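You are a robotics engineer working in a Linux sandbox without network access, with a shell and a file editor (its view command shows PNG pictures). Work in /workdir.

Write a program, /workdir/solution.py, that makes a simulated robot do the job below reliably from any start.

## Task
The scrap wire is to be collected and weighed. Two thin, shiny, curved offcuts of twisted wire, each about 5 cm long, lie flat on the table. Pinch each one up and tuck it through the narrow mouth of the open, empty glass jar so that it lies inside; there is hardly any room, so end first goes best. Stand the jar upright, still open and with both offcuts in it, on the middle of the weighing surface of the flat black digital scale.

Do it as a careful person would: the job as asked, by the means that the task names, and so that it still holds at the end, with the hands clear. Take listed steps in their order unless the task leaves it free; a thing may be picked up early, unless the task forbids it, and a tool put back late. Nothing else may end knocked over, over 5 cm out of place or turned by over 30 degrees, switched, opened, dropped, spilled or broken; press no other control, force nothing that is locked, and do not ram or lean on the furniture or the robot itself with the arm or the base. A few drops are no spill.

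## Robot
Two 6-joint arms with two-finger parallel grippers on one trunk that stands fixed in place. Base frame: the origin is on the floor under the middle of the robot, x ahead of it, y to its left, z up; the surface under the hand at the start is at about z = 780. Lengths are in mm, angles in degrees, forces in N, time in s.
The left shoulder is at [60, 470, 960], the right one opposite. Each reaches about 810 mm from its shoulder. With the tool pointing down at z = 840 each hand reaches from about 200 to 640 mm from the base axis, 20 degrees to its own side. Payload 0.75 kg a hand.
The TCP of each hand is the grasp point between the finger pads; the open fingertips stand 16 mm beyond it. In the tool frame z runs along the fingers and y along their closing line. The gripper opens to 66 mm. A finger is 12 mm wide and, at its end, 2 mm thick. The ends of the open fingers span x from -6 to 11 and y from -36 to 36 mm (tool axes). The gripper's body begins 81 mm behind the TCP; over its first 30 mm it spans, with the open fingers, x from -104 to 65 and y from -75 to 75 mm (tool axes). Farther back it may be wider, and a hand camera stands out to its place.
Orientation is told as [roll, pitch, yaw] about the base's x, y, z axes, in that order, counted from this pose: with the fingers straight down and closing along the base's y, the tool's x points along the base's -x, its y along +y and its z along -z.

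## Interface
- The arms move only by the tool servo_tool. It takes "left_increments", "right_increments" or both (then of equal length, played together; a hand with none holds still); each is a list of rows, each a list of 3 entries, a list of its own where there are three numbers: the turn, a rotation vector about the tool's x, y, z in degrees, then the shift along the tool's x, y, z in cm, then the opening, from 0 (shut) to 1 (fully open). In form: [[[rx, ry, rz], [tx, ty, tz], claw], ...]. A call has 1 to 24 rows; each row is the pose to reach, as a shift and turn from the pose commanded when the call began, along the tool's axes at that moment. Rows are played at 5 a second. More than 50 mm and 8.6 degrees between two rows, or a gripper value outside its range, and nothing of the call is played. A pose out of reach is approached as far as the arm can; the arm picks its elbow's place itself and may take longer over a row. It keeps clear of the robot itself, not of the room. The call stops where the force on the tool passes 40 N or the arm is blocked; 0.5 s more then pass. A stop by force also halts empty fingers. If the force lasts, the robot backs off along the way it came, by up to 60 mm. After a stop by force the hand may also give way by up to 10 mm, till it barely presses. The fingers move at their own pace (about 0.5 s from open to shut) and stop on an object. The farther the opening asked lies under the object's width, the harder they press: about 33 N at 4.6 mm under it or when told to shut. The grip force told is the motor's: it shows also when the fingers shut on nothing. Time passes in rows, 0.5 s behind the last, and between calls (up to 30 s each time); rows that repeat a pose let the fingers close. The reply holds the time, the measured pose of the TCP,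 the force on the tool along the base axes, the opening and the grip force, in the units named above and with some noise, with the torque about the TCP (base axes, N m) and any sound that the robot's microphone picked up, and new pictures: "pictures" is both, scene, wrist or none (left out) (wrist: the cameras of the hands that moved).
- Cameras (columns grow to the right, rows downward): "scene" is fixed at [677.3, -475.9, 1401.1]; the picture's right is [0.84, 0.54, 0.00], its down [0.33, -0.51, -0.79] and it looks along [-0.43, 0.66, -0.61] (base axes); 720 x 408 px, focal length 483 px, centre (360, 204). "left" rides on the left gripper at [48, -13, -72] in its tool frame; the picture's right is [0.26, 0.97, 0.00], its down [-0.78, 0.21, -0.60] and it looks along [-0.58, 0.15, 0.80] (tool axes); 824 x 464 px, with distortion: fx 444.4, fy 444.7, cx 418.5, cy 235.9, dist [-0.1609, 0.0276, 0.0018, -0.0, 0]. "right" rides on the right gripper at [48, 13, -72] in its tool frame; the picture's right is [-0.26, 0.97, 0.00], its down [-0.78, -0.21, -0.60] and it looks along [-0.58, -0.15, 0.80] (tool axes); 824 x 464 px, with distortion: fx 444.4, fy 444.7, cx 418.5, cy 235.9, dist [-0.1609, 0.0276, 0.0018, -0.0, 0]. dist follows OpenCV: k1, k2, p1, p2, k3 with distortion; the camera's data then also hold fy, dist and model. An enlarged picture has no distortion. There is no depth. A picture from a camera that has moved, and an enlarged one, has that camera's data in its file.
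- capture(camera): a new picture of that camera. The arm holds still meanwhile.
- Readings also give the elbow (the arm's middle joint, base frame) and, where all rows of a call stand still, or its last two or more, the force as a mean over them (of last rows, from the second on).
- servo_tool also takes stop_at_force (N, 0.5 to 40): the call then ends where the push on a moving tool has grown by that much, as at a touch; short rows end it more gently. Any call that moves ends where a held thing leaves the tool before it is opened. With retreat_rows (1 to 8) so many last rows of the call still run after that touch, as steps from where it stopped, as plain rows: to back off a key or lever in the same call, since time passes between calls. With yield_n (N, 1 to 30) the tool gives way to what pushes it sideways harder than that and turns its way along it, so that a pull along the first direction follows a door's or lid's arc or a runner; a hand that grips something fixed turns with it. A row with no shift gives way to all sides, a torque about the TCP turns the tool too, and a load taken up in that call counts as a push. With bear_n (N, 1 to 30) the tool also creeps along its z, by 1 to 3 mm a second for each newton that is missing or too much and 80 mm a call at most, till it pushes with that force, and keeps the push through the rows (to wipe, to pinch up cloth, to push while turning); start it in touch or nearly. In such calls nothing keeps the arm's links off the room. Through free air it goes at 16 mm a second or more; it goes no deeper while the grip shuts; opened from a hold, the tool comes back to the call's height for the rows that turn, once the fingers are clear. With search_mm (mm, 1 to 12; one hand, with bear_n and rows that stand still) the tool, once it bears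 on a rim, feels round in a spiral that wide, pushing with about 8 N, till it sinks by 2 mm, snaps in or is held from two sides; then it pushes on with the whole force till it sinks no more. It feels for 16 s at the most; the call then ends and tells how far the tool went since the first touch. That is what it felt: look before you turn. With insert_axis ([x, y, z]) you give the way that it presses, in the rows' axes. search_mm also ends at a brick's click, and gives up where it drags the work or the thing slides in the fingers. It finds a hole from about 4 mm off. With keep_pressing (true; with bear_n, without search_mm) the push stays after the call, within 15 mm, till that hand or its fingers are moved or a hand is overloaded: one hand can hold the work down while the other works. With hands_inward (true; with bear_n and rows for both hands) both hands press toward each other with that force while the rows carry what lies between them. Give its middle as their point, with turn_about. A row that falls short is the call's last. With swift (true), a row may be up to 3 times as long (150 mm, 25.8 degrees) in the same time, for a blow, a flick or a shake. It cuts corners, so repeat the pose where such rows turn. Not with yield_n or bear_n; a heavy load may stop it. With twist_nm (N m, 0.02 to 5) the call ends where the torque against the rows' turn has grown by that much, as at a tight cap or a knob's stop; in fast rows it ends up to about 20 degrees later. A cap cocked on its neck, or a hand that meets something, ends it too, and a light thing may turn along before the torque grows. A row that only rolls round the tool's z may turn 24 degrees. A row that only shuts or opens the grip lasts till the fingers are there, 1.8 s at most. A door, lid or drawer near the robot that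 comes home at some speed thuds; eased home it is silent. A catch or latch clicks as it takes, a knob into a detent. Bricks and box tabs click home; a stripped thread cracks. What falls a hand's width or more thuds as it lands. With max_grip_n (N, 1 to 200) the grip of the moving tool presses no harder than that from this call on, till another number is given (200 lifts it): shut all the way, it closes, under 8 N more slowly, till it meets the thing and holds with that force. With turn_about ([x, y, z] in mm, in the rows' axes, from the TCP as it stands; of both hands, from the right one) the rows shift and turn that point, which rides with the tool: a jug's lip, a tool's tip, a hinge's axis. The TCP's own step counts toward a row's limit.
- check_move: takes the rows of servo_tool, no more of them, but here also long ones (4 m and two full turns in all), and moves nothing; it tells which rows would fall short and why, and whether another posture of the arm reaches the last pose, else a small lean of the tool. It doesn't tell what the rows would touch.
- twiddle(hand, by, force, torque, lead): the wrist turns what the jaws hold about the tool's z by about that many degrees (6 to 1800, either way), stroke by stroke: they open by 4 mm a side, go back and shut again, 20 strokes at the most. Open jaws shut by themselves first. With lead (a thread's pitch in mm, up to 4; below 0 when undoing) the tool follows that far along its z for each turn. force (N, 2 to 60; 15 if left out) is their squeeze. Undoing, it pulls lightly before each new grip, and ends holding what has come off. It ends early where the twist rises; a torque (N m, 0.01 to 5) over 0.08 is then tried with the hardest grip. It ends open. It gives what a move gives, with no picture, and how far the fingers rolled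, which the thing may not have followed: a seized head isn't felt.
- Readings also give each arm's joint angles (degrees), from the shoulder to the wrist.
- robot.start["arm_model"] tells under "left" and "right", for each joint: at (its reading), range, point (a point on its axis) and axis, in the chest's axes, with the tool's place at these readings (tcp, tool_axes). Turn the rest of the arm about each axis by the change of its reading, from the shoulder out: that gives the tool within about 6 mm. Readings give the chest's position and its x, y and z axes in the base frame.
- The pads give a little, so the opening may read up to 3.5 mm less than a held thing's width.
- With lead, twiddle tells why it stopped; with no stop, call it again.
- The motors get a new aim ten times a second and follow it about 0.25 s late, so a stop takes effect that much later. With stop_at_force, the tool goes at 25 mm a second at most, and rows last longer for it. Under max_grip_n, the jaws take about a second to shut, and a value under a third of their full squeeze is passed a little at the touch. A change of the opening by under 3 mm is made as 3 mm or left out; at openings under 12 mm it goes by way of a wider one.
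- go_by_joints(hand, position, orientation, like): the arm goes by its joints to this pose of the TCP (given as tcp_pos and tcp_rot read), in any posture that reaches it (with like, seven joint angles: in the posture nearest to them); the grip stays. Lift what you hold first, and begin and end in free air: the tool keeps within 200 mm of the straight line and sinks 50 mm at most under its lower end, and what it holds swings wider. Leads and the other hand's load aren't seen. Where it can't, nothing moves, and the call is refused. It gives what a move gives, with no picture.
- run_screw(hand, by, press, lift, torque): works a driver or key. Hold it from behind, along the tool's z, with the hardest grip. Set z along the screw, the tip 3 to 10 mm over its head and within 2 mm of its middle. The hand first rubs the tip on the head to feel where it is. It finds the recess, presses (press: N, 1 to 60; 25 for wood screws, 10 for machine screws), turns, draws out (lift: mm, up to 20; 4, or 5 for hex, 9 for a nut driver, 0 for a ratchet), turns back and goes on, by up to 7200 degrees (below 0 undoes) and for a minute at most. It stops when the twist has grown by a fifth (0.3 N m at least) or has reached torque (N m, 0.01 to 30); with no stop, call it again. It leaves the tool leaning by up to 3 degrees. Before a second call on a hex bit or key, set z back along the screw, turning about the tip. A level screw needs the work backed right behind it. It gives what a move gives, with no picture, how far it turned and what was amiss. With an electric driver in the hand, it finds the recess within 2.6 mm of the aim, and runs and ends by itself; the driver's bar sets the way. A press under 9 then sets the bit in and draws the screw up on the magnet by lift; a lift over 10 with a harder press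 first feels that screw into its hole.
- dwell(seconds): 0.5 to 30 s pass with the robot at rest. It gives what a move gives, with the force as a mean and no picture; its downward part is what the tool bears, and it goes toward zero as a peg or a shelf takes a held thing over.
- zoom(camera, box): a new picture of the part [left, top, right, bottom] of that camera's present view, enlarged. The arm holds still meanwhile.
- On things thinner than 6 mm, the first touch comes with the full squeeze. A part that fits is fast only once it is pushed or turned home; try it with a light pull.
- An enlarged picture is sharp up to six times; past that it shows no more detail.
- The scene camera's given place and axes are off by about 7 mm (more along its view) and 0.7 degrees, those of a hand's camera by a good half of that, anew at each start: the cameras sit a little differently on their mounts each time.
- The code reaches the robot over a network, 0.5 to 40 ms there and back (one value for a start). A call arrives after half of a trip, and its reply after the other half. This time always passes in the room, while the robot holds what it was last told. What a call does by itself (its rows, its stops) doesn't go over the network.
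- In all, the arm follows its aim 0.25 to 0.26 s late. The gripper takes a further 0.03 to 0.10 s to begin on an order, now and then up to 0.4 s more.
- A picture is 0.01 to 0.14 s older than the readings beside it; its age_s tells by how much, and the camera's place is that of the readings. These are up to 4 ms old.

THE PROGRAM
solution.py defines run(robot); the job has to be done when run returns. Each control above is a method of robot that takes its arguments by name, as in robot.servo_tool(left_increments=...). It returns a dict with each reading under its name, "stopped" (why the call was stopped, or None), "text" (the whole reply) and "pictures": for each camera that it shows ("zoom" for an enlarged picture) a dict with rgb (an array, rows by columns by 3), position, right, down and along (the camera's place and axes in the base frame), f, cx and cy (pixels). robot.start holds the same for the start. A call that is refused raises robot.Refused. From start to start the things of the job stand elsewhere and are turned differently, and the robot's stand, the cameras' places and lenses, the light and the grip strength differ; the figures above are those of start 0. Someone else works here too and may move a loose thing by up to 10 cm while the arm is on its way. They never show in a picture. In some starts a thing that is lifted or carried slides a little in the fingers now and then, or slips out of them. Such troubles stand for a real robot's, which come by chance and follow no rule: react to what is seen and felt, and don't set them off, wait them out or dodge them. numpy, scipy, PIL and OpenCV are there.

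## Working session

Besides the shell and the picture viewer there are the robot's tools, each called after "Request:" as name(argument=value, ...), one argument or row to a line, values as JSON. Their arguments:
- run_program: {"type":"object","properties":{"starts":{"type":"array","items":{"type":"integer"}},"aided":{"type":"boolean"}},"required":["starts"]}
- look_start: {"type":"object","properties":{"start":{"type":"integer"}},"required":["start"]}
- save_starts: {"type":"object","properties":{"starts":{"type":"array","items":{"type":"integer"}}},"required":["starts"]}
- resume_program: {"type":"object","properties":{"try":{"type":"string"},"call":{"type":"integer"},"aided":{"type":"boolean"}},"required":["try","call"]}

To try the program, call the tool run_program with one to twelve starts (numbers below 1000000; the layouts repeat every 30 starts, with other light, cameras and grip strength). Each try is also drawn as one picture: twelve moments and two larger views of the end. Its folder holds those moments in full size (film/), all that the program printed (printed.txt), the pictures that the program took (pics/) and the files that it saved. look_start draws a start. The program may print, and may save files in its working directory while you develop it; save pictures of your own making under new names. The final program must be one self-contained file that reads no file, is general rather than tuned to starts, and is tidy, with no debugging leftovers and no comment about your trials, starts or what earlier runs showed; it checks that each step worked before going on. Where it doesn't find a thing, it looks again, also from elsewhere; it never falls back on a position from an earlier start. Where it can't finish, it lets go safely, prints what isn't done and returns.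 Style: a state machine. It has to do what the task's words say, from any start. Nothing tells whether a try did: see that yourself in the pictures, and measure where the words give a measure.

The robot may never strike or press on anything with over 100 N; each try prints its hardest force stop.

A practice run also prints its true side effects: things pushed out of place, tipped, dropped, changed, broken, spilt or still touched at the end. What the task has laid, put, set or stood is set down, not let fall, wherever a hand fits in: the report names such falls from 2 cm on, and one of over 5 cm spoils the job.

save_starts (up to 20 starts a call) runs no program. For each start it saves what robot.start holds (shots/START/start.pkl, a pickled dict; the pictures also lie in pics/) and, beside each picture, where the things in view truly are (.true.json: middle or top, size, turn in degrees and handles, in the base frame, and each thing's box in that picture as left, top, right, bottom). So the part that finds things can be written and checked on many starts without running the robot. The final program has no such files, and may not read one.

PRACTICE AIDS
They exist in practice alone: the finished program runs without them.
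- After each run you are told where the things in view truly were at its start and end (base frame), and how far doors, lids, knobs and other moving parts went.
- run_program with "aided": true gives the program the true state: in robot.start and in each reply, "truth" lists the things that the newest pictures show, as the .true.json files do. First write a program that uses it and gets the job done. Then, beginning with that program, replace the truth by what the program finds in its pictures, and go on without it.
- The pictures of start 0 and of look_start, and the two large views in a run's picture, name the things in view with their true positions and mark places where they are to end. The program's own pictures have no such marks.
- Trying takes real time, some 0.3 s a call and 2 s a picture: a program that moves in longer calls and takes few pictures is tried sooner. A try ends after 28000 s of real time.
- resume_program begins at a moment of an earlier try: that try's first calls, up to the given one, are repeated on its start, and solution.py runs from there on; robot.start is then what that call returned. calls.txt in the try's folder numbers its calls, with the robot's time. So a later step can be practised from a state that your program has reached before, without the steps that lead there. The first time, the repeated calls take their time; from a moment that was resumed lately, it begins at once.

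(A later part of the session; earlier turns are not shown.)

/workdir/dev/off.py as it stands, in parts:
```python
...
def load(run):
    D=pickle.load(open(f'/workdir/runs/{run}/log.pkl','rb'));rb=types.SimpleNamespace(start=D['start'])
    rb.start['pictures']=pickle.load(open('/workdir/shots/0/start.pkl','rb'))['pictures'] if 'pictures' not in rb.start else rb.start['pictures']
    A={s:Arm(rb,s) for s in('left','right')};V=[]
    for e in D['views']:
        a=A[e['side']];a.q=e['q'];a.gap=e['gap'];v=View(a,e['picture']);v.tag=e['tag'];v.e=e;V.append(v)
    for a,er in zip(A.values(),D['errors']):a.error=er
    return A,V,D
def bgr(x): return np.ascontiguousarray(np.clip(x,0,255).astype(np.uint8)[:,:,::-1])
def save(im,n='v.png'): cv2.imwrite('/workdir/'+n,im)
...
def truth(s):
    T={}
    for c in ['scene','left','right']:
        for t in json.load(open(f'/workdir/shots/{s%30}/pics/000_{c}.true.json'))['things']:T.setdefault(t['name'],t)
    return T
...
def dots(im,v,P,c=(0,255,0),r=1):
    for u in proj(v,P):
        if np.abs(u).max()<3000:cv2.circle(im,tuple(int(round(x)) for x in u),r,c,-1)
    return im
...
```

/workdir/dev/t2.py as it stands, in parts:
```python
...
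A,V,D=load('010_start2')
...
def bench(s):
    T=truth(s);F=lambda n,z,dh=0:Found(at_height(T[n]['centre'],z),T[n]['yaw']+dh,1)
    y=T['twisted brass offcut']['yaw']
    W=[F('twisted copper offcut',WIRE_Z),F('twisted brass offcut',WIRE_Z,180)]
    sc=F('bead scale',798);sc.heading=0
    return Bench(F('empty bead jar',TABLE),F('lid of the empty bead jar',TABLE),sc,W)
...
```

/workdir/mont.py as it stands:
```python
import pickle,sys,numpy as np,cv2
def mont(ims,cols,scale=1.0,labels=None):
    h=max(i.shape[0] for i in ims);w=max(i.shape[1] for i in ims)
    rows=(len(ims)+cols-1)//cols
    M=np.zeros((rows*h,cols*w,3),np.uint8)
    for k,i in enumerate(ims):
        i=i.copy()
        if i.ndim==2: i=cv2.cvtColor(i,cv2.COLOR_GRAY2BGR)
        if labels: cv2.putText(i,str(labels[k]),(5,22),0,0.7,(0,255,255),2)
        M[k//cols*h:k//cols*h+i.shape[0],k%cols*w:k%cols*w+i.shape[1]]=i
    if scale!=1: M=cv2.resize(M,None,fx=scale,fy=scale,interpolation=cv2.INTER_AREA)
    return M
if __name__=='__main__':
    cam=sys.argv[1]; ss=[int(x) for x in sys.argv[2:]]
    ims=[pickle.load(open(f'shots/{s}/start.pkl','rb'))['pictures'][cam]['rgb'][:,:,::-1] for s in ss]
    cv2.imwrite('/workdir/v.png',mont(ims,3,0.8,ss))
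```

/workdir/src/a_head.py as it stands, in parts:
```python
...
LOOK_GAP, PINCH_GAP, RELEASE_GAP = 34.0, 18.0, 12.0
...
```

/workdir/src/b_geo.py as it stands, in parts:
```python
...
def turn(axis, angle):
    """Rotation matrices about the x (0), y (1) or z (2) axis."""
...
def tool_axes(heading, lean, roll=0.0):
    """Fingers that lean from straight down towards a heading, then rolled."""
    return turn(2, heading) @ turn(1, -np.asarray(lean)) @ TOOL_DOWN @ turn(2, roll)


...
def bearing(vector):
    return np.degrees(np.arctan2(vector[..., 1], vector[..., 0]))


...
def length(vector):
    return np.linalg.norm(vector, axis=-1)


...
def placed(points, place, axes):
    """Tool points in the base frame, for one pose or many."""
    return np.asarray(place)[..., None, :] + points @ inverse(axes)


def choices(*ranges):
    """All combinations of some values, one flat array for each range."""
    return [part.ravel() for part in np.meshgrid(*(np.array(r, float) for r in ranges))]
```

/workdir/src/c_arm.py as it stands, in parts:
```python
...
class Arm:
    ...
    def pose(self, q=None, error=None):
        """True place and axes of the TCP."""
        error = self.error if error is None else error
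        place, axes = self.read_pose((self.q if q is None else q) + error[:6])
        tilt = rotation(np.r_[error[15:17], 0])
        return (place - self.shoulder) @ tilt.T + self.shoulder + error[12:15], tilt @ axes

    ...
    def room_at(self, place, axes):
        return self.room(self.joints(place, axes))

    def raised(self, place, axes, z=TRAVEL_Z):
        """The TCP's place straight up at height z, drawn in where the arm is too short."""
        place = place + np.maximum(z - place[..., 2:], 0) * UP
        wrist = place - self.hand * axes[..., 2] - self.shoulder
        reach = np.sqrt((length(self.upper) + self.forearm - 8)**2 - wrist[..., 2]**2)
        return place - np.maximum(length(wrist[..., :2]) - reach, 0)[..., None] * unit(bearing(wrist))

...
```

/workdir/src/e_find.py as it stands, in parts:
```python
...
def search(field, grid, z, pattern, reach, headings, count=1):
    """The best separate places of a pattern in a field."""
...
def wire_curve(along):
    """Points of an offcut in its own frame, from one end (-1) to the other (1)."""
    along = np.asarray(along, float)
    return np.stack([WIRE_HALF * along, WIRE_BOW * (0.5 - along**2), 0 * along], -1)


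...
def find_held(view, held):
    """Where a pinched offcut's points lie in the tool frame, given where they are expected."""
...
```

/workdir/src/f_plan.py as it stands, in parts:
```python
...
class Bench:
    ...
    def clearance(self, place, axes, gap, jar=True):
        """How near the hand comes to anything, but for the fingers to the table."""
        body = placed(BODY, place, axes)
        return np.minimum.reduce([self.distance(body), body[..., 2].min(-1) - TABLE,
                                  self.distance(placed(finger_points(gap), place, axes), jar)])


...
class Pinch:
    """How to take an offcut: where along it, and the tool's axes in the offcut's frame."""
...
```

```bash
cd /workdir && time python dev/t2.py; cat lay.py; python lay.py | head -40
```

```text
0 r c0.6 sw -29 L 30 R  180 room 22 v1.0 d55 | l c1.5 sw -64 L 25 R  180 room 26 v1.0 d41
1 r c0.8 sw -20 L 25 R  180 room 18 v1.0 d38 | r c1.3 sw 136 L 20 R  180 room 14 v1.0 d41
2 r c0.9 sw -23 L 25 R  180 room 12 v1.0 d41 | l c0.9 sw -46 L 30 R  180 room 24 v1.0 d46
3 l c1.6 sw -18 L 25 R  180 room 16 v1.0 d41 | l c5.0 sw -67 L 35 R  180 room  8 v1.0 d48
4 r c0.6 sw  32 L 35 R  180 room 19 v1.0 d38 | l c2.1 sw -64 L 30 R  180 room 31 v1.0 d46
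5 r c1.7 sw -17 L 25 R  180 room 13 v1.0 d57 | r c0.8 sw  11 L 25 R  180 room 15 v1.0 d41
6 r c0.8 sw -84 L 30 R  180 room 25 v1.0 d38 | r c5.0 sw -83 L 10 R  180 room 13 v1.0 d38
7 r c1.0 sw  28 L 30 R  180 room 14 v1.0 d46 | r c4.6 sw  47 L 35 R  180 room 18 v1.0 d38
8 r c0.8 sw -14 L 25 R  180 room 15 v1.0 d41 | r c0.8 sw -44 L 25 R  180 room 27 v1.0 d41
9 NONE | NONE
10 r c1.3 sw  97 L 20 R -180 room 23 v1.0 d38 | l c3.8 sw -26 L 30 R  180 room  7 v1.0 d48
11 r c1.4 sw 136 L 20 R -180 room 26 v1.0 d55 | r c0.8 sw  59 L 25 R -180 room 31 v1.0 d38
12 r c0.7 sw -34 L 35 R  180 room 14 v1.0 d38 | r c4.1 sw  40 L 35 R  180 room 21 v1.0 d38
13 r c1.6 sw  76 L 25 R  180 room 16 v1.0 d57 | l c0.8 sw -34 L 25 R  180 room 16 v1.0 d41
14 r c0.9 sw -25 L 30 R  180 room 10 v1.0 d55 | l c2.3 sw  15 L 10 R  180 room 12 v1.0 d59
15 l c4.5 sw  38 L 20 R   -0 room  8 v1.0 d59 | r c0.5 sw  84 L 35 R  180 room 20 v1.0 d46
16 r c2.5 sw 108 L 25 R -180 room 24 v1.0 d57 | l c0.8 sw -80 L 25 R  180 room 28 v1.0 d55
17 r c0.8 sw  17 L 35 R -180 room 17 v1.0 d38 | r c1.1 sw  67 L 35 R  180 room  9 v1.0 d46
18 r c0.9 sw  64 L 35 R  180 room 11 v1.0 d38 | l c0.8 sw-112 L 35 R  180 room 26 v1.0 d46
19 r c0.8 sw -24 L 25 R  180 room 16 v1.0 d38 | r c1.0 sw  35 L 25 R  180 room 18 v1.0 d55
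20 r c0.6 sw -14 L 25 R  180 room 14 v1.0 d41 | r c0.5 sw  33 L 35 R  180 room 18 v1.0 d38
21 r c0.6 sw  55 L 35 R  180 room 28 v1.0 d38 | NONE
22 r c0.8 sw -17 L 30 R  180 room 15 v1.0 d38 | r c4.7 sw   3 L 31 R   14 room 18 v1.0 d55
23 r c0.9 sw  -9 L 25 R  180 room 11 v1.0 d38 | r c1.0 sw -14 L 25 R  180 room 10 v1.0 d55
24 r c0.6 sw  13 L 35 R  180 room 13 v1.0 d46 | l c1.0 sw-104 L 25 R  180 room 21 v1.0 d41
25 r c1.0 sw  15 L 30 R -180 room 11 v1.0 d38 | r c0.7 sw  62 L 35 R  180 room 33 v1.0 d46
26 r c0.6 sw  81 L 35 R  180 room 25 v1.0 d38 | l c0.7 sw  65 L 35 R  180 room 27 v1.0 d38
27 r c5.8 sw -94 L 26 R -164 room 11 v1.0 d35 | l c1.6 sw -16 L 25 R  180 room 12 v1.0 d55
28 r c2.1 sw -58 L 20 R  180 room 30 v1.0 d41 | l c2.1 sw -12 L 20 R  180 room 13 v1.0 d59
29 r c0.8 sw  34 L 25 R  180 room 15 v1.0 d57 | l c0.5 sw  36 L 35 R  180 room 23 v1.0 d38
import pickle,json,sys,os
for s in range(40):
    if not os.path.exists(f'shots/{s}'): continue
    d=pickle.load(open(f'shots/{s}/start.pkl','rb'))
    T={}
    for c in ['scene','left','right']:
        for t in json.load(open(f'shots/{s}/pics/000_{c}.true.json'))['things']:
            T.setdefault(t['name'],t); T[t['name']].setdefault('cams',[]).append(c[0])
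    def f(n):
        if n not in T: return '-'
        t=T[n]; return f"{[int(x) for x in t.get('centre',t.get('top'))]} {t.get('yaw')} {''.join(t['cams'])}"
    print(s,'cu',f('twisted copper offcut'),'br',f('twisted brass offcut'),'jar',f('empty bead jar'),'pan',f('bead scale pan'),'lid',f('lid of the empty bead jar'))
    print('    L',d['left_tcp_pos'],d['left_tcp_rot'],'R',d['right_tcp_pos'],d['right_tcp_rot'],d['pictures']['scene']['position'],d['pictures']['scene']['f'], T['empty bead jar']['size'],T['twisted copper offcut']['size'], T['twisted brass offcut']['size'],[k for k in T if k not in ['twisted copper offcut','twisted brass offcut','empty bead jar','bead scale pan','lid of the empty bead jar','bead scale','bead scale tare button','coiler crank','tree pendant in its resin mould']])
0 cu [507, -66, 781] -25.0 slr br [340, 38, 781] 6.0 slr jar [509, 105, 826] 4.0 slr pan [438, 250, 798] -90.0 slr lid [320, -100, 787] -90.0 slr
    L [304.8, 180.9, 1120.5] [0.4, 0.5, -0.1] R [284.1, -57.8, 1058.1] [-0.5, 0.3, 0.0] [ 677.3 -475.9 1401.1] 482.6 [62.0, 62.0, 93.0] [49.0, 18.0, 4.0] [49.0, 18.0, 4.0] []
1 cu [477, -96, 781] -119.0 slr br [274, -29, 781] -130.0 slr jar [473, 56, 826] 168.0 slr pan [438, 250, 798] -90.0 slr lid [320, -100, 787] -90.0 slr
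    L [358.3, 216.0, 1059.5] [0.4, 0.5, 0.0] R [283.3, -61.5, 1058.0] [-0.7, 0.3, 0.0] [ 862.9  277.1 1532.4] 529.5 [62.0, 62.0, 93.0] [49.0, 18.0, 4.0] [49.0, 18.0, 4.0] ['bead dish', 'coiler reel', 'pliers']
2 cu [509, -239, 781] -136.0 slr br [395, 5, 781] -70.0 slr jar [520, 28, 826] -151.0 slr pan [438, 200, 798] -90.0 slr lid [320, -150, 787] -90.0 slr
    L [270.3, 105.7, 1089.3] [0.5, 0.3, -0.1] R [317.5, -157.0, 1059.6] [-0.3, 0.4, 0.1] [ 779.3 -365.4 1596.2] 459.1 [62.0, 62.0, 93.0] [49.0, 18.0, 4.0] [49.0, 18.0, 4.0] ['lacy copper tree']
3 cu [545, 67, 781] -111.0 slr br [483, 15, 781] -73.0 slr jar [399, 50, 826] -137.0 slr pan [488, 250, 798] -90.0 slr lid [370, -100, 787] -90.0 slr
    L [346.2, 235.5, 1059.1] [0.5, 0.5, 0.0] R [276.3, -86.2, 1058.8] [-0.6, 0.3, 0.0] [ 853.3 -178.2 1463. ] 477.4 [62.0, 62.0, 93.0] [49.0, 18.0, 4.0] [49.0, 18.0, 4.0] []
4 cu [467, -53, 781] -74.0 slr br [366, 79, 781] -100.0 slr jar [476, 42, 826] 65.0 slr pan [488, 250, 798] -90.0 slr lid [370, -100, 787] -90.0 slr
    L [383.7, 265.0, 1059.7] [0.3, 0.5, -0.1] R [286.4, -43.4, 1058.1] [-0.7, 0.4, 0.1] [ 761.6 -264.6 1499.5] 548.2 [62.0, 62.0, 93.0] [49.0, 18.0, 4.0] [49.0, 18.0, 4.0] ['coiler reel', 'bead dish']
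5 cu [407, -79, 781] 18.0 slr br [364, -1, 781] 97.0 slr jar [452, 58, 826] 99.0 slr pan [438, 250, 798] -90.0 slr lid [320, -100, 787] -90.0 slr
    L [315.0, 163.1, 1059.7] [0.4, 0.3, 0.0] R [270.9, -103.2, 1058.9] [-0.7, 0.2, 0.1] [ 810.4  531.6 1371.1] 511.6 [62.0, 62.0, 93.0] [49.0, 18.0, 4.0] [49.0, 18.0, 4.0] []
6 cu [435, -139, 781] 169.0 slr br [290, 57, 781] -1.0 slr jar [371, 101, 826] 100.0 slr pan [438, 300, 798] -90.0 slr lid [320, -50, 787] -90.0 slr
    L [377.9, 314.3, 1099.8] [0.2, 0.5, -0.1] R [287.2, -40.9, 1057.6] [-0.6, 0.3, 0.0] [ 655.6 -199.3 1649.3] 489.5 [62.0, 62.0, 93.0] [49.0, 18.0, 4.0] [49.0, 18.0, 4.0] ['coiler reel', 'bead dish']
7 cu [330, -12, 781] 58.0 slr br [496, -43, 781] -92.0 slr jar [406, 14, 826] 165.0 slr pan [438, 250, 798] -90.0 slr lid [320, -100, 787] -90.0 slr
    L [325.0, 141.7, 1058.7] [0.6, 0.4, 0.0] R [327.6, -134.8, 1058.6] [-0.6, 0.4, 0.0] [ 786.1  845.6 1679.4] 560.5 [62.0, 62.0, 93.0] [49.0, 18.0, 4.0] [49.0, 18.0, 4.0] ['lacy copper tree', 'trailing bead plant', 'pliers']
8 cu [493, -30, 781] -109.0 slr br [410, -64, 781] 45.0 slr jar [330, 68, 826] -66.0 slr pan [438, 250, 798] -90.0 slr lid [320, -100, 787] -90.0 slr
    L [285.6, 210.3, 1121.2] [0.4, 0.3, -0.1] R [276.4, -87.8, 1058.5] [-0.6, 0.3, 0.2] [ 677.9 -460.8 1369.6] 463.1 [62.0, 62.0, 93.0] [49.0, 18.0, 4.0] [49.0, 18.0, 4.0] []
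9 cu [539, 30, 781] 134.0 slr br [578, -49, 781] -80.0 slr jar [457, 102, 826] 149.0 slr pan [488, 250, 798] -90.0 slr lid [370, -100, 787] -90.0 slr
    L [356.3, 219.8, 1059.5] [0.5, 0.4, -0.1] R [277.3, -86.1, 1058.6] [-0.7, 0.3, 0.0] [ 468.7 -427.2 1551.2] 550.1 [62.0, 62.0, 93.0] [49.0, 18.0, 4.0] [49.0, 18.0, 4.0] []
10 cu [401, -121, 781] 1.0 slr br [318, 93, 781] -52.0 slr jar [404, 90, 826] -19.0 slr pan [438, 300, 798] -90.0 slr lid [320, -50, 787] -90.0 slr
    L [291.1, 203.2, 1139.2] [0.4, 0.4, -0.1] R [282.9, -65.7, 1095.4] [-0.7, 0.3, 0.1] [ 451.  -518.1 1453.8] 482.8 [62.0, 62.0, 93.0] [49.0, 18.0, 4.0] [49.0, 18.0, 4.0] []
11 cu [391, -186, 781] 145.0 slr br [393, -109, 781] 144.0 slr jar [388, 3, 826] 118.0 slr pan [438, 200, 798] -90.0 slr lid [320, -150, 787] -90.0 slr
    L [280.4, 75.6, 1058.2] [0.7, 0.4, -0.1] R [307.0, -176.3, 1084.9] [-0.4, 0.3, 0.2] [ 628.7 -300.5 1620.8] 501.3 [62.0, 62.0, 93.0] [49.0, 18.0, 4.0] [49.0, 18.0, 4.0] []
12 cu [466, -164, 781] -137.0 slr br [500, -59, 781] -100.0 slr jar [413, 91, 826] -169.0 slr pan [438, 250, 798] -90.0 slr lid [320, -100, 787] -90.0 slr
    L [324.5, 141.8, 1058.7] [0.6, 0.4, -0.1] R [327.3, -134.8, 1058.6] [-0.6, 0.4, 0.0] [ 249.7  771.9 1373.1] 483.6 [62.0, 62.0, 93.0] [49.0, 18.0, 4.0] [49.0, 18.0, 4.0] ['lacy copper tree', 'trailing bead plant', 'pliers']
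13 cu [457, -65, 781] 105.0 slr br [310, 66, 781] 50.0 slr jar [515, 81, 826] 127.0 slr pan [438, 250, 798] -90.0 slr lid [320, -100, 787] -90.0 slr
    L [305.5, 180.0, 1111.0] [0.5, 0.4, 0.0] R [286.3, -45.5, 1058.3] [-0.7, 0.4, 0.0] [ 893.5  422.9 1386. ] 529.5 [62.0, 62.0, 93.0] [49.0, 18.0, 4.0] [49.0, 18.0, 4.0] []
14 cu [538, -7, 781] -19.0 slr br [364, 133, 781] 5.0 slr jar [485, 116, 826] -88.0 slr pan [488, 300, 798] -90.0 slr lid [370, -50, 787] -90.0 slr
    L [284.4, 211.3, 1125.7] [0.5, 0.4, 0.0] R [382.7, -638.3, 1044.0] [0.8, 1.9, 0.0] [ 481.  -751.2 1749.8] 560.5 [62.0, 62.0, 93.0] [49.0, 18.0, 4.0] [49.0, 18.0, 4.0] ['small bead plant', 'garnet chip tree', 'little copper tree', 'black chip tree', 'flat copper tree', 'amber chip tree', 'bronze bead tree', 'bead lavender pot']
15 cu [535, 54, 781] -169.0 slr br [418, -94, 781] -81.0 slr jar [435, 140, 826] -116.0 slr pan [438, 300, 798] -90.0 slr lid [320, -50, 787] -90.0 slr
    L [289.7, 204.5, 1106.9] [0.4, 0.4, -0.1] R [280.4, -75.7, 1102.4] [-0.6, 0.3, 0.0] [ 879.7 -302.7 1389.8] 500.8 [62.0, 62.0, 93.0] [49.0, 18.0, 4.0] [49.0, 18.0, 4.0] []
16 cu [402, -147, 781] 135.0 slr br [364, 83, 781] -101.0 slr jar [475, -52, 826] -20.0 slr pan [438, 250, 798] -90.0 slr lid [320, -100, 787] -90.0 slr
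    L [271.2, 101.8, 1059.5] [0.6, 0.3, -0.1] R [325.1, -141.3, 1059.3] [-0.5, 0.4, 0.1] [ 681.4  359.1 1624.9] 506.1 [62.0, 62.0, 93.0] [49.0, 18.0, 4.0] [49.0, 18.0, 4.0] ['lacy copper tree', 'trailing bead plant']
17 cu [564, -54, 781] -85.0 slr br [340, 74, 781] -81.0 slr jar [462, 130, 826] -35.0 slr pan [488, 300, 798] -90.0 slr lid [370, -50, 787] -90.0 slr
    L [285.9, 208.7, 1137.3] [0.3, 0.4, -0.2] R [378.9, -645.8, 1047.2] [0.9, 1.7, -0.1] [ 950.3 -182.3 1769.2] 526.9 [62.0, 62.0, 93.0] [49.0, 18.0, 4.0] [49.0, 18.0, 4.0] ['small bead plant', 'garnet chip tree', 'little copper tree', 'black chip tree', 'flat copper tree', 'amber chip tree', 'bronze bead tree', 'bead lavender pot']
18 cu [355, 49, 781] -18.0 slr br [276, 111, 781] -139.0 slr jar [513, 82, 826] -44.0 slr pan [438, 300, 798] -90.0 slr lid [320, -50, 787] -90.0 slr
    L [321.0, 306.8, 1060.5] [0.3, 0.4, -0.1] R [289.7, -16.1, 1057.5] [-0.7, 0.4, 0.0] [ 706.   506.9 1538.2] 504.7 [62.0, 62.0, 93.0] [49.0, 18.0, 4.0] [49.0, 18.0, 4.0] ['coiler reel']
19 cu [463, -119, 781] -124.0 slr br [346, -66, 781] -130.0 slr jar [431, 23, 826] -178.0 slr pan [438, 200, 798] -90.0 slr lid [320, -150, 787] -90.0 slr
    L [362.3, 209.2, 1059.2] [0.5, 0.5, -0.1] R [268.0, -110.4, 1080.3] [-0.5, 0.3, 0.0] [ 802.3  -84.5 1578.3] 513.2 [62.0, 62.0, 93.0] [49.0, 18.0, 4.0] [49.0, 18.0, 4.0] ['coiler reel', 'bead dish']
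real	1m24.269s
user	1m16.714s
sys	0m7.730s
```

```bash
cd /workdir && grep -l BLOCKED runs/*/log.txt; for f in $(grep -l BLOCKED runs/*/log.txt); do echo $f; grep -B3 -A2 BLOCKED $f | cut -c1-420; done | head -70
```

```text
runs/010_start5/log.txt
runs/010_start6/log.txt
runs/010_start9/log.txt
runs/011_start36/log.txt
runs/011_start37/log.txt
runs/011_start39/log.txt
runs/011_start51/log.txt
runs/010_start5/log.txt
    r 2 tcp [399.7 -81.6 804.4] q [50.2 31.8 99.8 -4.1 26.5 -0.2] lead [-0.1 -0.  -0.2  0.3 -0.1 -0.3] gap 17.9
    r 2 tcp [402.1 -79.  807.4] q [50.2 32.  98.7 -4.2 27.4 -0.1] lead [-0.1 -0.2 -0.7  0.5 -0.3 -0.5] gap 17.9
    r 5 tcp [401.3 -80.7 798.4] q [50.1 32.7 99.8 -4.  25.1 -0.2] lead [-0.   1.4 -0.   0.3 -1.2 -0.5] gap 17.9
  BLOCKED stopped in row 1 (right hand): the force on the tool passed its limit at 40 N (the readings are from after the stop); the commanded pose is now the measured one
    r 5 tcp [401.9 -78.7 798.3] q [50.2 32.9 99.6 -4.1 24.7  0. ] lead [-0.  -1.1 -0.3  0.2  0.  -0.1] gap 11.7
== recover inside 1
runs/010_start6/log.txt
  look 20 left approach_wire
   find_wires [([295.1, 56.8, 781.5], 180, 0.83)]
== pinch inside 1
  BLOCKED out of reach
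    l 2 tcp [275.6  56.6 814.8] q [ 72.4  24.2 115.  -61.6  26.1 -87.4] lead [ 0.  -1.  -0.4 -0.2 -0.1  0.2] gap 18.0
== recover inside 1
runs/010_start9/log.txt
== pinch inside 0
    l 2 tcp [519.3  50.9 801.7] q [ 35.7  53.1  59.7  28.5  48.1 116.9] lead [-0.2 -0.7 -0.2  0.4 -0.3 -0.4] gap 18.0
    l 4 tcp [521.1  50.7 793.7] q [ 35.6  54.   59.6  29.3  47.  115.6] lead [-0.   0.2 -0.2  0.4 -0.9 -0.3] gap 18.6
  BLOCKED stopped in row 1 (left hand): the force on the tool passed its limit at 40 N (the readings are from after the stop); the commanded pose is now the measured one
    l 5 tcp [520.4  49.8 793.7] q [ 35.7  54.1  59.5  29.3  47.1 115.9] lead [-0.  -1.1 -0.4 -0.1 -0.1 -0.1] gap 4.5
== recover inside 0
runs/011_start36/log.txt
    r 4 tcp [282.3  51.9 794.7] q [ 70.   54.3  54.1  -9.8  72.9 -93.2] lead [-0.1 -0.4 -0.4 -0.2 -0.6  0.2] gap 18.3 F [ -8. -21.   6.]
    r 1 tcp [282.6  52.7 794.8] q [ 70.   54.4  54.   -9.8  72.8 -93.2] lead [-0.1 -1.6 -0.3  0.1  0.  -0.2] gap 18.1 F [ 5. 14. -0.]
    r 4 tcp [282.7  53.  795.3] q [ 70.   54.3  54.   -9.8  72.7 -93.2] lead [-0.  -1.5 -0.3  0.1  0.1 -0.2] gap 3.0 F [ 4. 15.  1.]
  BLOCKED stopped in row 3 (right hand): the held thing left the tool; the commanded pose is now the measured one | time_s: 120.9 left_tcp_pos: [379.2, 473.8, 1103.1] left_tcp_rot: [0.2, -6.5, 0.4] left_ft_force: [1.5, 1.0, 1.7] left_ft_torque: [0.0, 0.26, 0.01] left_finger_gap: 66.0 left_finger_force: 0.1 left_joint angles: [-0.5, -11.4, 0.0, 94.6, -0.2, 90.4, -0.2] left_elbow: [59.3, 470.1, 1265.9] right_tcp_pos: [
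    r 4 tcp [281.6  53.7 810.4] q [ 70.   53.3  52.8  -9.3  75.  -93.9] lead [0. 0. 0. 0. 0. 0.] gap 0.0 F [-2. -5.  0.]
== recover inside 1
runs/011_start37/log.txt
== carry inside 2
    l 7 tcp [403.2  22.2 893.4] q [ 50.4  33.7  74.2   6.7  54.9 156.5] lead [-0.1 -2.7 -1.2 -0.2  0.4  0.2] gap 46.1 F [ -1.  -1. -10.]
  look 28 left carry
  BLOCKED stopped in row 6 (left hand): the held thing left the tool; the commanded pose is now the measured one | time_s: 160.6 left_tcp_pos: [413.6, 103.9, 894.1] left_tcp_rot: [-1.1, 17.9, 116.7] left_ft_force: [-0.8, 1.3, -0.3] left_ft_torque: [0.01, 0.06, 0.02] left_finger_gap: 0.0 left_finger_force: 25.6 left_joint angles: [44.1, 24.1, 0.0, 90.6, 6.5, 48.1, 157.3] left_elbow: [186.9, 346.9, 1209.0] right_tcp_po
    l 18 tcp [414.6 100.4 894.1] q [ 44.1  24.1  90.6   6.4  48.2 157.4] lead [0. 0. 0. 0. 0. 0.] gap 0.0 F [-1.  1. -0.]
== recover inside 2
runs/011_start39/log.txt
== carry inside 1
    l 7 tcp [398.8  82.8 904.9] q [  51.4   23.7   89.6   -8.    45.5 -157.5] lead [ 0.  -2.9 -0.8  0.1  0.1 -0.3] gap 46.1 F [ -1.   2. -10.]
  look 40 left carry
  BLOCKED stopped in row 4 (left hand): the held thing left the tool; the commanded pose is now the measured one | time_s: 205.2 left_tcp_pos: [401.1, 34.5, 907.3] left_tcp_rot: [1.1, 21.8, 143.4] left_ft_force: [1.8, -3.2, 2.1] left_ft_torque: [0.25, 0.07, 0.0] left_finger_gap: 0.0 left_finger_force: 22.7 left_joint angles: [53.8, 29.1, 0.0, 80.4, -6.9, 49.3, -159.5] left_elbow: [176.9, 310.1, 1192.9] right_tcp_pos:
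    l 4 tcp [398.4  43.7 905.1] q [  53.8   29.2   80.4   -6.9   49.4 -159.5] lead [0. 0. 0. 0. 0. 0.] gap 0.0 F [ 2. -3.  2.]
== recover inside 1
--
    l 4 tcp [378.7  23.5 874.3] q [  56.9   32.4   81.    -8.    46.  -157.9] lead [-0.  -0.6 -0.1  0.2  0.1 -0.1] gap 45.4 F [-2.  5. -0.]
  look 86 left grasp_jar
== carry inside 1
  BLOCKED stopped in row 6 (left hand): the held thing left the tool; the commanded pose is now the measured one | time_s: 390.6 left_tcp_pos: [381.5, 13.7, 906.7] left_tcp_rot: [0.7, 21.8, 140.9] left_ft_force: [1.0, -1.3, 0.8] left_ft_torque: [0.21, 0.17, 0.01] left_finger_gap: 0.0 left_finger_force: 23.1 left_joint angles: [56.9, 30.3, 0.0, 78.6, -7.7, 50.3, -158.5] left_elbow: [170.8, 300.0, 1189.0] right_tcp_pos
    l 7 tcp [379.2  23.1 904.6] q [  56.9   30.3   78.6   -7.6   50.3 -158.5] lead [0. 0. 0. 0. 0. 0.] gap 0.0 F [ 1. -1.  1.]
== recover inside 1
--
    l 1 tcp [398.1  81.6 873.7] q [  51.6   26.4   91.6   -9.    41.  -156.6] lead [ 0.1 -0.3 -0.1 -0.3  0.2  0.3] gap 65.9 F [ 5. -6. -1.]
    l 4 tcp [398.2  81.6 873.7] q [  51.6   26.4   91.6   -9.    41.  -156.6] lead [ 0.1 -0.3 -0.1 -0.3  0.2  0.3] gap 45.0 F [ 6. -8.  0.]
  look 114 left grasp_jar
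  BLOCKED stopped in row 9 (left hand): the held thing left the tool; the commanded pose is now the measured one | time_s: 511.2 left_tcp_pos: [439.6, 158.4, 961.4] left_tcp_rot: [10.8, 15.4, -170.0] left_ft_force: [3.6, -2.9, 2.8] left_ft_torque: [0.27, 0.36, 0.07] left_finger_gap: 0.0 left_finger_force: 25.7 left_joint angles: [41.4, 16.1, 0.0, 89.6, -6.0, 56.3, -127.5] left_elbow: [164.9, 377.0, 1232.1] right_tcp_
    l 34 tcp [435.2 166.9 959.2] q [  41.4   16.1   89.7   -6.    56.3 -127.5] lead [0. 0. 0. 0. 0. 0.] gap 0.0 F [ 4. -3.  3.]
Traceback (most recent call last):
runs/011_start51/log.txt
    l 4 tcp [435.8 106.5 872.2] q [  44.6   26.9   90.2   -3.9   44.4 -156.3] lead [-0.1 -1.1 -0.5 -0.   0.1 -0.1] gap 46.1 F [ 3. -4.  1.]
  look 21 left grasp_jar
== carry inside 1
  BLOCKED stopped in row 6 (left hand): the held thing left the tool; the commanded pose is now the measured one | time_s: 114.3 left_tcp_pos: [436.2, 110.1, 903.5] left_tcp_rot: [4.8, 18.1, 157.2] left_ft_force: [1.6, -2.6, 0.8] left_ft_torque: [0.18, 0.06, -0.04] left_finger_gap: 0.0 left_finger_force: 24.3 left_joint angles: [44.6, 24.8, 0.0, 87.8, -2.9, 48.9, -157.5] left_elbow: [187.9, 344.2, 1206.8] right_tcp_p
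    l 7 tcp [436.2 104.9 901.4] q [  44.6   24.8   87.7   -2.8   48.9 -157.5] lead [0. 0. 0. 0. 0. 0.] gap 0.0 F [ 2. -3.  1.]
== recover inside 1
```

```bash
cd /workdir && python - <<'E'
import json,glob
T={}
for s in range(30):
    for c in ['scene','left','right']:
        for t in json.load(open(f'shots/{s}/pics/000_{c}.true.json'))['things']:
            T.setdefault(t['name'],{})[s]=t
for n,d in T.items():
    print(n,len(d))
    if len(d)<30:
        for s,t in d.items(): print('    ',s,[int(x) for x in t.get('centre',t.get('top'))],t.get('size'))
print(T['bead scale'][0],T['bead scale pan'][0],T['bead scale tare button'][0])
E
```

```text
twisted copper offcut 30
empty bead jar 30
twisted brass offcut 30
bead scale pan 30
lid of the empty bead jar 30
bead scale tare button 30
bead scale 30
coiler crank 28
     0 [605, 312, 899] None
     1 [605, 312, 899] None
     2 [605, 262, 899] None
     3 [655, 312, 899] None
     4 [655, 312, 899] None
     5 [605, 312, 899] None
     6 [605, 362, 899] None
     7 [605, 312, 899] None
     8 [605, 312, 899] None
     9 [655, 312, 899] None
     10 [605, 362, 899] None
     11 [605, 262, 899] None
     12 [605, 312, 899] None
     13 [605, 312, 899] None
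     15 [605, 362, 899] None
     16 [605, 312, 899] None
     18 [605, 362, 899] None
     19 [605, 262, 899] None
     20 [605, 312, 899] None
     21 [605, 312, 899] None
     22 [605, 312, 899] None
     23 [605, 262, 899] None
     24 [605, 362, 899] None
     25 [605, 262, 899] None
     26 [605, 312, 899] None
     27 [605, 312, 899] None
     28 [605, 312, 899] None
     29 [605, 312, 899] None
tree pendant in its resin mould 21
     0 [605, -45, 786] [48.0, 48.0, 12.0]
     1 [605, -45, 786] [48.0, 48.0, 12.0]
     2 [605, -95, 786] [48.0, 48.0, 12.0]
     5 [605, -45, 786] [48.0, 48.0, 12.0]
     6 [605, 5, 786] [48.0, 48.0, 12.0]
     7 [605, -45, 786] [48.0, 48.0, 12.0]
     8 [605, -45, 786] [48.0, 48.0, 12.0]
     11 [605, -95, 786] [48.0, 48.0, 12.0]
     12 [605, -45, 786] [48.0, 48.0, 12.0]
     13 [605, -45, 786] [48.0, 48.0, 12.0]
     16 [605, -45, 786] [48.0, 48.0, 12.0]
     18 [605, 5, 786] [48.0, 48.0, 12.0]
     19 [605, -95, 786] [48.0, 48.0, 12.0]
     20 [605, -45, 786] [48.0, 48.0, 12.0]
     21 [605, -45, 786] [48.0, 48.0, 12.0]
     22 [605, -45, 786] [48.0, 48.0, 12.0]
     24 [605, 5, 786] [48.0, 48.0, 12.0]
     26 [605, -45, 786] [48.0, 48.0, 12.0]
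     27 [605, -45, 786] [48.0, 48.0, 12.0]
     28 [605, -45, 786] [48.0, 48.0, 12.0]
     29 [605, -45, 786] [48.0, 48.0, 12.0]
bead dish 6
     1 [700, 200, 806] [110.0, 107.0, 51.0]
     4 [750, 200, 806] [110.0, 107.0, 51.0]
     6 [700, 250, 806] [110.0, 107.0, 51.0]
     19 [700, 150, 806] [110.0, 107.0, 51.0]
     24 [700, 250, 806] [110.0, 107.0, 51.0]
     25 [700, 150, 806] [110.0, 107.0, 51.0]
coiler reel 6
     1 [678, 400, 820] None
     4 [728, 400, 820] None
     6 [678, 450, 820] None
     18 [678, 450, 820] None
     19 [678, 350, 820] None
     24 [678, 450, 820] None
pliers 3
     1 [671, 32, 788] [173.0, 40.0, 16.0]
     7 [671, 32, 788] [173.0, 40.0, 16.0]
     12 [671, 32, 788] [173.0, 40.0, 16.0]
lacy copper tree 5
     2 [651, -339, 846] [116.0, 113.0, 133.0]
     7 [651, -289, 846] [116.0, 113.0, 133.0]
     12 [651, -289, 846] [116.0, 113.0, 133.0]
     16 [651, -289, 846] [116.0, 113.0, 133.0]
     27 [651, -289, 846] [116.0, 113.0, 133.0]
trailing bead plant 4
     7 [603, -397, 837] [142.0, 106.0, 115.0]
     12 [603, -397, 837] [142.0, 106.0, 115.0]
     16 [603, -397, 837] [142.0, 106.0, 115.0]
     27 [603, -397, 837] [142.0, 106.0, 115.0]
small bead plant 2
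     14 [642, -635, 815] [101.0, 77.0, 70.0]
     17 [642, -636, 815] [101.0, 77.0, 70.0]
garnet chip tree 2
     14 [662, -741, 821] [120.0, 92.0, 86.0]
     17 [662, -741, 821] [120.0, 92.0, 86.0]
little copper tree 2
     14 [661, -553, 820] [73.0, 59.0, 79.0]
     17 [661, -554, 820] [73.0, 59.0, 79.0]
black chip tree 2
     14 [726, -687, 838] [88.0, 62.0, 117.0]
     17 [726, -687, 838] [88.0, 62.0, 117.0]
flat copper tree 2
     14 [658, -461, 821] [111.0, 64.0, 82.0]
     17 [658, -461, 821] [111.0, 64.0, 82.0]
amber chip tree 2
     14 [694, -819, 862] [105.0, 83.0, 170.0]
     17 [694, -819, 862] [105.0, 83.0, 170.0]
bronze bead tree 2
     14 [748, -587, 820] [111.0, 78.0, 86.0]
     17 [748, -587, 820] [111.0, 78.0, 86.0]
bead lavender pot 2
     14 [657, -877, 833] [56.0, 54.0, 107.0]
     17 [657, -877, 833] [56.0, 54.0, 107.0]
{'name': 'bead scale', 'centre': [420.0, 250.0, 789.0], 'size': [170.0, 220.0, 18.0], 'yaw': -90.0, 'tilt': 0, 'foot_top_z': [780.0, 798.0], 'box': [695, -22, 856, 134]} {'name': 'bead scale pan', 'top': [438.0, 250.0, 798.0], 'size': [146.0, 140.0], 'yaw': -90.0} {'name': 'bead scale tare button', 'centre': [334.0, 195.0, 799.0], 'handles': [[334.0, 195.0, 801.0]], 'moves': 'slides', 'axis': [0.0, 0.0, -1.0], 'now': -0.0, 'shut_open': [0.0, 2.0], 'box': [745, 8, 772, 37]}
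```

```bash
cd /workdir && cat > dev/moved.py <<'E'
exec(open('/workdir/dev/off.py').read())
import re
for r in sorted(sum([glob.glob('/workdir/runs/'+a) for a in sys.argv[1:]],[])):
    if not os.path.exists(r+'/log.txt'):continue
    s=int(r.split('start')[1]);T=truth(s);t=open(r+'/log.txt').read()
    m=re.search(r'  bench (.*)',t)
    if not m:print(r,'none');continue
    L=eval(m.group(1),dict(array=np.array,np=np))
    names=['empty bead jar','lid of the empty bead jar','bead scale']
    d=[length((L[i][0]-T[n]['centre'])[:2]) for i,n in enumerate(names)]
    d+=[min([length((w[0]-T[n]['centre'])[:2]) for w in L[3:]]+[999]) for n in('twisted copper offcut','twisted brass offcut')]
    print(r.split('/')[-1],np.round(d,1),[float(x[1]) for x in L])
E
python dev/moved.py '009*' '010*' '011*'
```

```text
009_start0 [2.  2.1 1.  2.4 2.4] [0.63, 0.85, 0.67, 0.62, 0.51]
009_start1 [5.4 5.4 4.5 6.4 4.1] [0.64, 0.88, 0.73, 0.67, 0.58]
010_start2 [5.  4.3 3.  5.9 2.7] [0.55, 0.72, 0.69, 0.62, 0.52]
010_start3 [4.2 4.  6.3 5.9 4.4] [0.68, 0.75, 0.73, 0.62, 0.58]
010_start5 [ 8.5  9.5  9.8  9.5 10.2] [0.6, 0.88, 0.46, 0.64, 0.59]
010_start6 [3.6 3.8 6.7 3.9 5.1] [0.63, 0.89, 0.55, 0.65, 0.62]
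010_start8 [5.1 5.5 5.1 3.5 4.1] [0.65, 0.89, 0.71, 0.61, 0.52]
010_start9 [7.2 6.3 7.6 8.  8.2] [0.63, 0.87, 0.63, 0.63, 0.59]
011_start33 [3.6 2.5 7.1 5.6 3.6] [0.61, 0.85, 0.43, 0.67, 0.63]
011_start36 [3.5 3.5 3.2 5.5 4.5] [0.63, 0.91, 0.6, 0.63, 0.56]
011_start37 [2.1 1.1 3.  1.4 2.9] [0.7, 0.84, 0.57, 0.66, 0.64]
011_start39 [6.7 6.3 7.3 7.9 7.4] [0.65, 0.88, 0.75, 0.59, 0.55]
011_start42 [3.  2.1 2.2 2.5 2.1] [0.67, 0.91, 0.69, 0.64, 0.63]
011_start45 [5.8 3.  8.1 5.  4.4] [0.64, 0.9, 0.48, 0.64, 0.51]
011_start51 [2.2 2.1 3.6 3.7 1.3] [0.64, 0.87, 0.57, 0.66, 0.64]
011_start57 [5.7 4.7 5.1 8.5 5.3] [0.6, 0.82, 0.7, 0.59, 0.55]
```

```bash
cd /workdir && cat > dev/t5.py <<'E'
src=open('/workdir/dev/t2.py').read().split("if __name__")[0];exec(src)
a=A['left'];print(length(a.upper),a.forearm,a.hand,a.limits.tolist())
for s,k in((9,0),(9,1),(21,1),(27,0),(3,1),(6,1),(7,1),(12,1),(15,0),(22,1),(10,1)):
    B=bench(s);wire=B.wires[k]
    spot, sense, skew, lean, roll, tilt = choices((-0.65,-0.45,-0.25, 0, 0.25, 0.45, 0.65), (-1, 1), (-15, 0, 15),range(5, 46, 5), (0, 180), (-7, 0, 7))
    along = -sense * spot
    tangent = bearing(sense[:, None] * (wire_curve(along + 0.01) - wire_curve(along - 0.01)))
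    local = turn(2, tangent + skew) @ turn(0, tilt) @ tool_axes(0, lean, roll)
    place, axes = Pinch(None, along, local).pose(wire)
    print(s,k,wire.place,wire.heading,'jar',B.jar.place)
    for arm in A.values():
        r1=arm.room_at(place,axes);r2=arm.room_at(arm.raised(place, axes), axes)+5
        c=B.clearance(place,axes,PINCH_GAP);c2=B.clearance(place,axes,PINCH_GAP,False)
        ok=(r1>0)&(r2>0)
        g=ok&(c>8)&(tilt==0)
        print('   ',arm.side,(r1>0).sum(),ok.sum(),(ok&(c>8)).sum(),'nojar',(ok&(c2>8)).sum(),'level',g.sum(),'spots',sorted(set(spot[g])),'lean',sorted(set(lean[g])),'maxroom',r1[g].max().round() if g.any() else 0,'maxclear',c[g].max().round() if g.any() else 0)
E
python dev/t5.py | sed 's/np.float64//g; s/[()]//g'
```

```text
305.87940294574264 299.96973180639407 199.8117113684781 [[-175.0, 175.0], [-104.0, 70.0], [2.0, 178.0], [-175.0, 175.0], [-105.0, 126.0], [-175.0, 175.0]]
9 0 [539.   30.  781.5] 134.0 jar [457. 102. 780.]
    left 676 675 0 nojar 0 level 0 spots [] lean [] maxroom 0 maxclear 0
    right 39 39 18 nojar 18 level 4 spots [-0.65] lean [35.0, 40.0, 45.0] maxroom 5.0 maxclear 28.0
9 1 [578.  -49.  781.5] 100.0 jar [457. 102. 780.]
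    left 6 6 3 nojar 3 level 1 spots [-0.25] lean [45.0] maxroom 0.0 maxclear 19.0
    right 239 239 163 nojar 163 level 47 spots [-0.65, -0.45, -0.25] lean [25.0, 30.0, 35.0, 40.0, 45.0] maxroom 14.0 maxclear 37.0
21 1 [512.   -1.  781.5] 122.0 jar [441. 102. 780.]
    left 651 651 35 nojar 35 level 8 spots [-0.65, -0.45, -0.25] lean [20.0, 25.0, 30.0] maxroom 6.0 maxclear 18.0
    right 296 296 122 nojar 122 level 26 spots [-0.65, -0.45] lean [20.0, 25.0, 30.0, 35.0, 40.0, 45.0] maxroom 15.0 maxclear 21.0
27 0 [ 537.  -184.   781.5] 106.0 jar [454.  56. 780.]
    left 0 0 0 nojar 0 level 0 spots [] lean [] maxroom 0 maxclear 0
    right 1728 1728 678 nojar 678 level 186 spots [-0.65, -0.45, -0.25, 0.0, 0.25] lean [5.0, 10.0, 15.0, 20.0, 25.0, 30.0, 35.0, 40.0, 45.0] maxroom 27.0 maxclear 45.0
3 1 [483.   15.  781.5] 107.0 jar [399.  50. 780.]
    left 869 869 19 nojar 19 level 6 spots [0.45, 0.65] lean [35.0, 40.0, 45.0] maxroom 8.0 maxclear 19.0
    right 436 435 208 nojar 208 level 65 spots [-0.65, -0.45, -0.25, 0.0, 0.25] lean [15.0, 20.0, 25.0, 30.0, 35.0, 40.0, 45.0] maxroom 17.0 maxclear 40.0
6 1 [290.   57.  781.5] 179.0 jar [371. 101. 780.]
    left 2108 2106 154 nojar 154 level 58 spots [-0.65, -0.45, -0.25, 0.0, 0.25, 0.45, 0.65] lean [5.0, 10.0, 15.0, 20.0] maxroom 34.0 maxclear 22.0
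    right 1465 1465 155 nojar 155 level 58 spots [-0.65, -0.45, -0.25, 0.0, 0.25, 0.45, 0.65] lean [5.0, 10.0, 15.0, 20.0] maxroom 23.0 maxclear 22.0
7 1 [496.  -43.  781.5] 88.0 jar [406.  14. 780.]
    left 310 309 0 nojar 0 level 0 spots [] lean [] maxroom 0 maxclear 0
    right 932 930 275 nojar 275 level 87 spots [-0.65, -0.45, -0.25, 0.0, 0.25, 0.45, 0.65] lean [5.0, 10.0, 15.0, 20.0, 25.0, 30.0, 35.0, 40.0, 45.0] maxroom 21.0 maxclear 28.0
12 1 [500.  -59.  781.5] 80.0 jar [413.  91. 780.]
    left 181 181 82 nojar 82 level 28 spots [-0.65, -0.45, -0.25, 0.0] lean [30.0, 35.0, 40.0, 45.0] maxroom 11.0 maxclear 30.0
    right 1034 1032 611 nojar 611 level 195 spots [-0.65, -0.45, -0.25, 0.0, 0.25, 0.45, 0.65] lean [5.0, 10.0, 15.0, 20.0, 25.0, 30.0, 35.0, 40.0, 45.0] maxroom 22.0 maxclear 49.0
15 0 [535.   54.  781.5] -169.0 jar [435. 140. 780.]
    left 506 506 159 nojar 159 level 41 spots [-0.25, 0.0, 0.25, 0.45, 0.65] lean [10.0, 15.0, 20.0, 25.0, 30.0, 35.0, 40.0] maxroom 13.0 maxclear 23.0
    right 117 117 85 nojar 85 level 27 spots [-0.65, -0.45, -0.25, 0.0] lean [35.0, 40.0, 45.0] maxroom 8.0 maxclear 29.0
22 1 [488.   -1.  781.5] 233.0 jar [404.  68. 780.]
    left 344 344 1 nojar 1 level 0 spots [] lean [] maxroom 0 maxclear 0
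    right 786 785 340 nojar 340 level 109 spots [-0.65, -0.45, -0.25, 0.0, 0.25, 0.45] lean [10.0, 15.0, 20.0, 25.0, 30.0, 35.0, 40.0, 45.0] maxroom 18.0 maxclear 28.0
10 1 [318.   93.  781.5] 128.0 jar [404.  90. 780.]
    left 1830 1807 324 nojar 325 level 102 spots [-0.65, -0.45, -0.25, 0.0, 0.25, 0.45, 0.65] lean [5.0, 10.0, 15.0, 20.0, 25.0, 30.0, 35.0, 40.0, 45.0] maxroom 35.0 maxclear 30.0
    right 760 760 71 nojar 71 level 13 spots [-0.65, -0.45] lean [10.0, 15.0, 20.0, 25.0, 30.0, 40.0, 45.0] maxroom 9.0 maxclear 30.0
```

```bash
cd /workdir && cat > dev/t6.py <<'E'
exec(open('/workdir/dev/off.py').read())
ims=[];L=[]
for r in sorted(sum([glob.glob('/workdir/runs/'+a) for a in sys.argv[1:]],[])):
    r=r.split('/')[-1];A,V,D=load(r);o=[]
    for i,v in enumerate(V):
        if 0.7<v.gap<8 and v.e.get('held') is not None and v.tag in('aim',):
            h=v.e['held'];f=find_held(v,h)
            im=bgr(v.rgb);dots(im,v,placed(h,*v.arm.pose(v.q)));dots(im,v,placed(f,*v.arm.pose(v.q)),(255,255,0),2)
            ims.append(im[:260,270:550]);L.append(f'{r[-2:]} {i} {v.tag[0]} {v.gap} d{length(f-h).max():.0f}');o.append(round(length(f-h).max(),1))
    print(r,[float(x) for x in o])
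save(mont(ims,6,1,L))
E
python dev/t6.py '011*' '010_start[2389]'
```

```text
010_start2 [14.2, 4.0, 4.0, 4.0]
010_start3 [5.0, 4.9, 11.6, 6.7, 8.5, 11.6, 10.1, 6.9, 10.1, 6.9]
010_start8 [1.2, 5.0]
010_start9 []
011_start33 [3.6, 1.2]
011_start36 [1.7, 4.4]
011_start37 [0.0, 8.3]
011_start39 [3.3]
011_start42 [1.2, 1.2]
011_start45 [1.2, 4.2]
011_start51 [0.0, 2.2]
011_start57 [4.3, 4.0]
```

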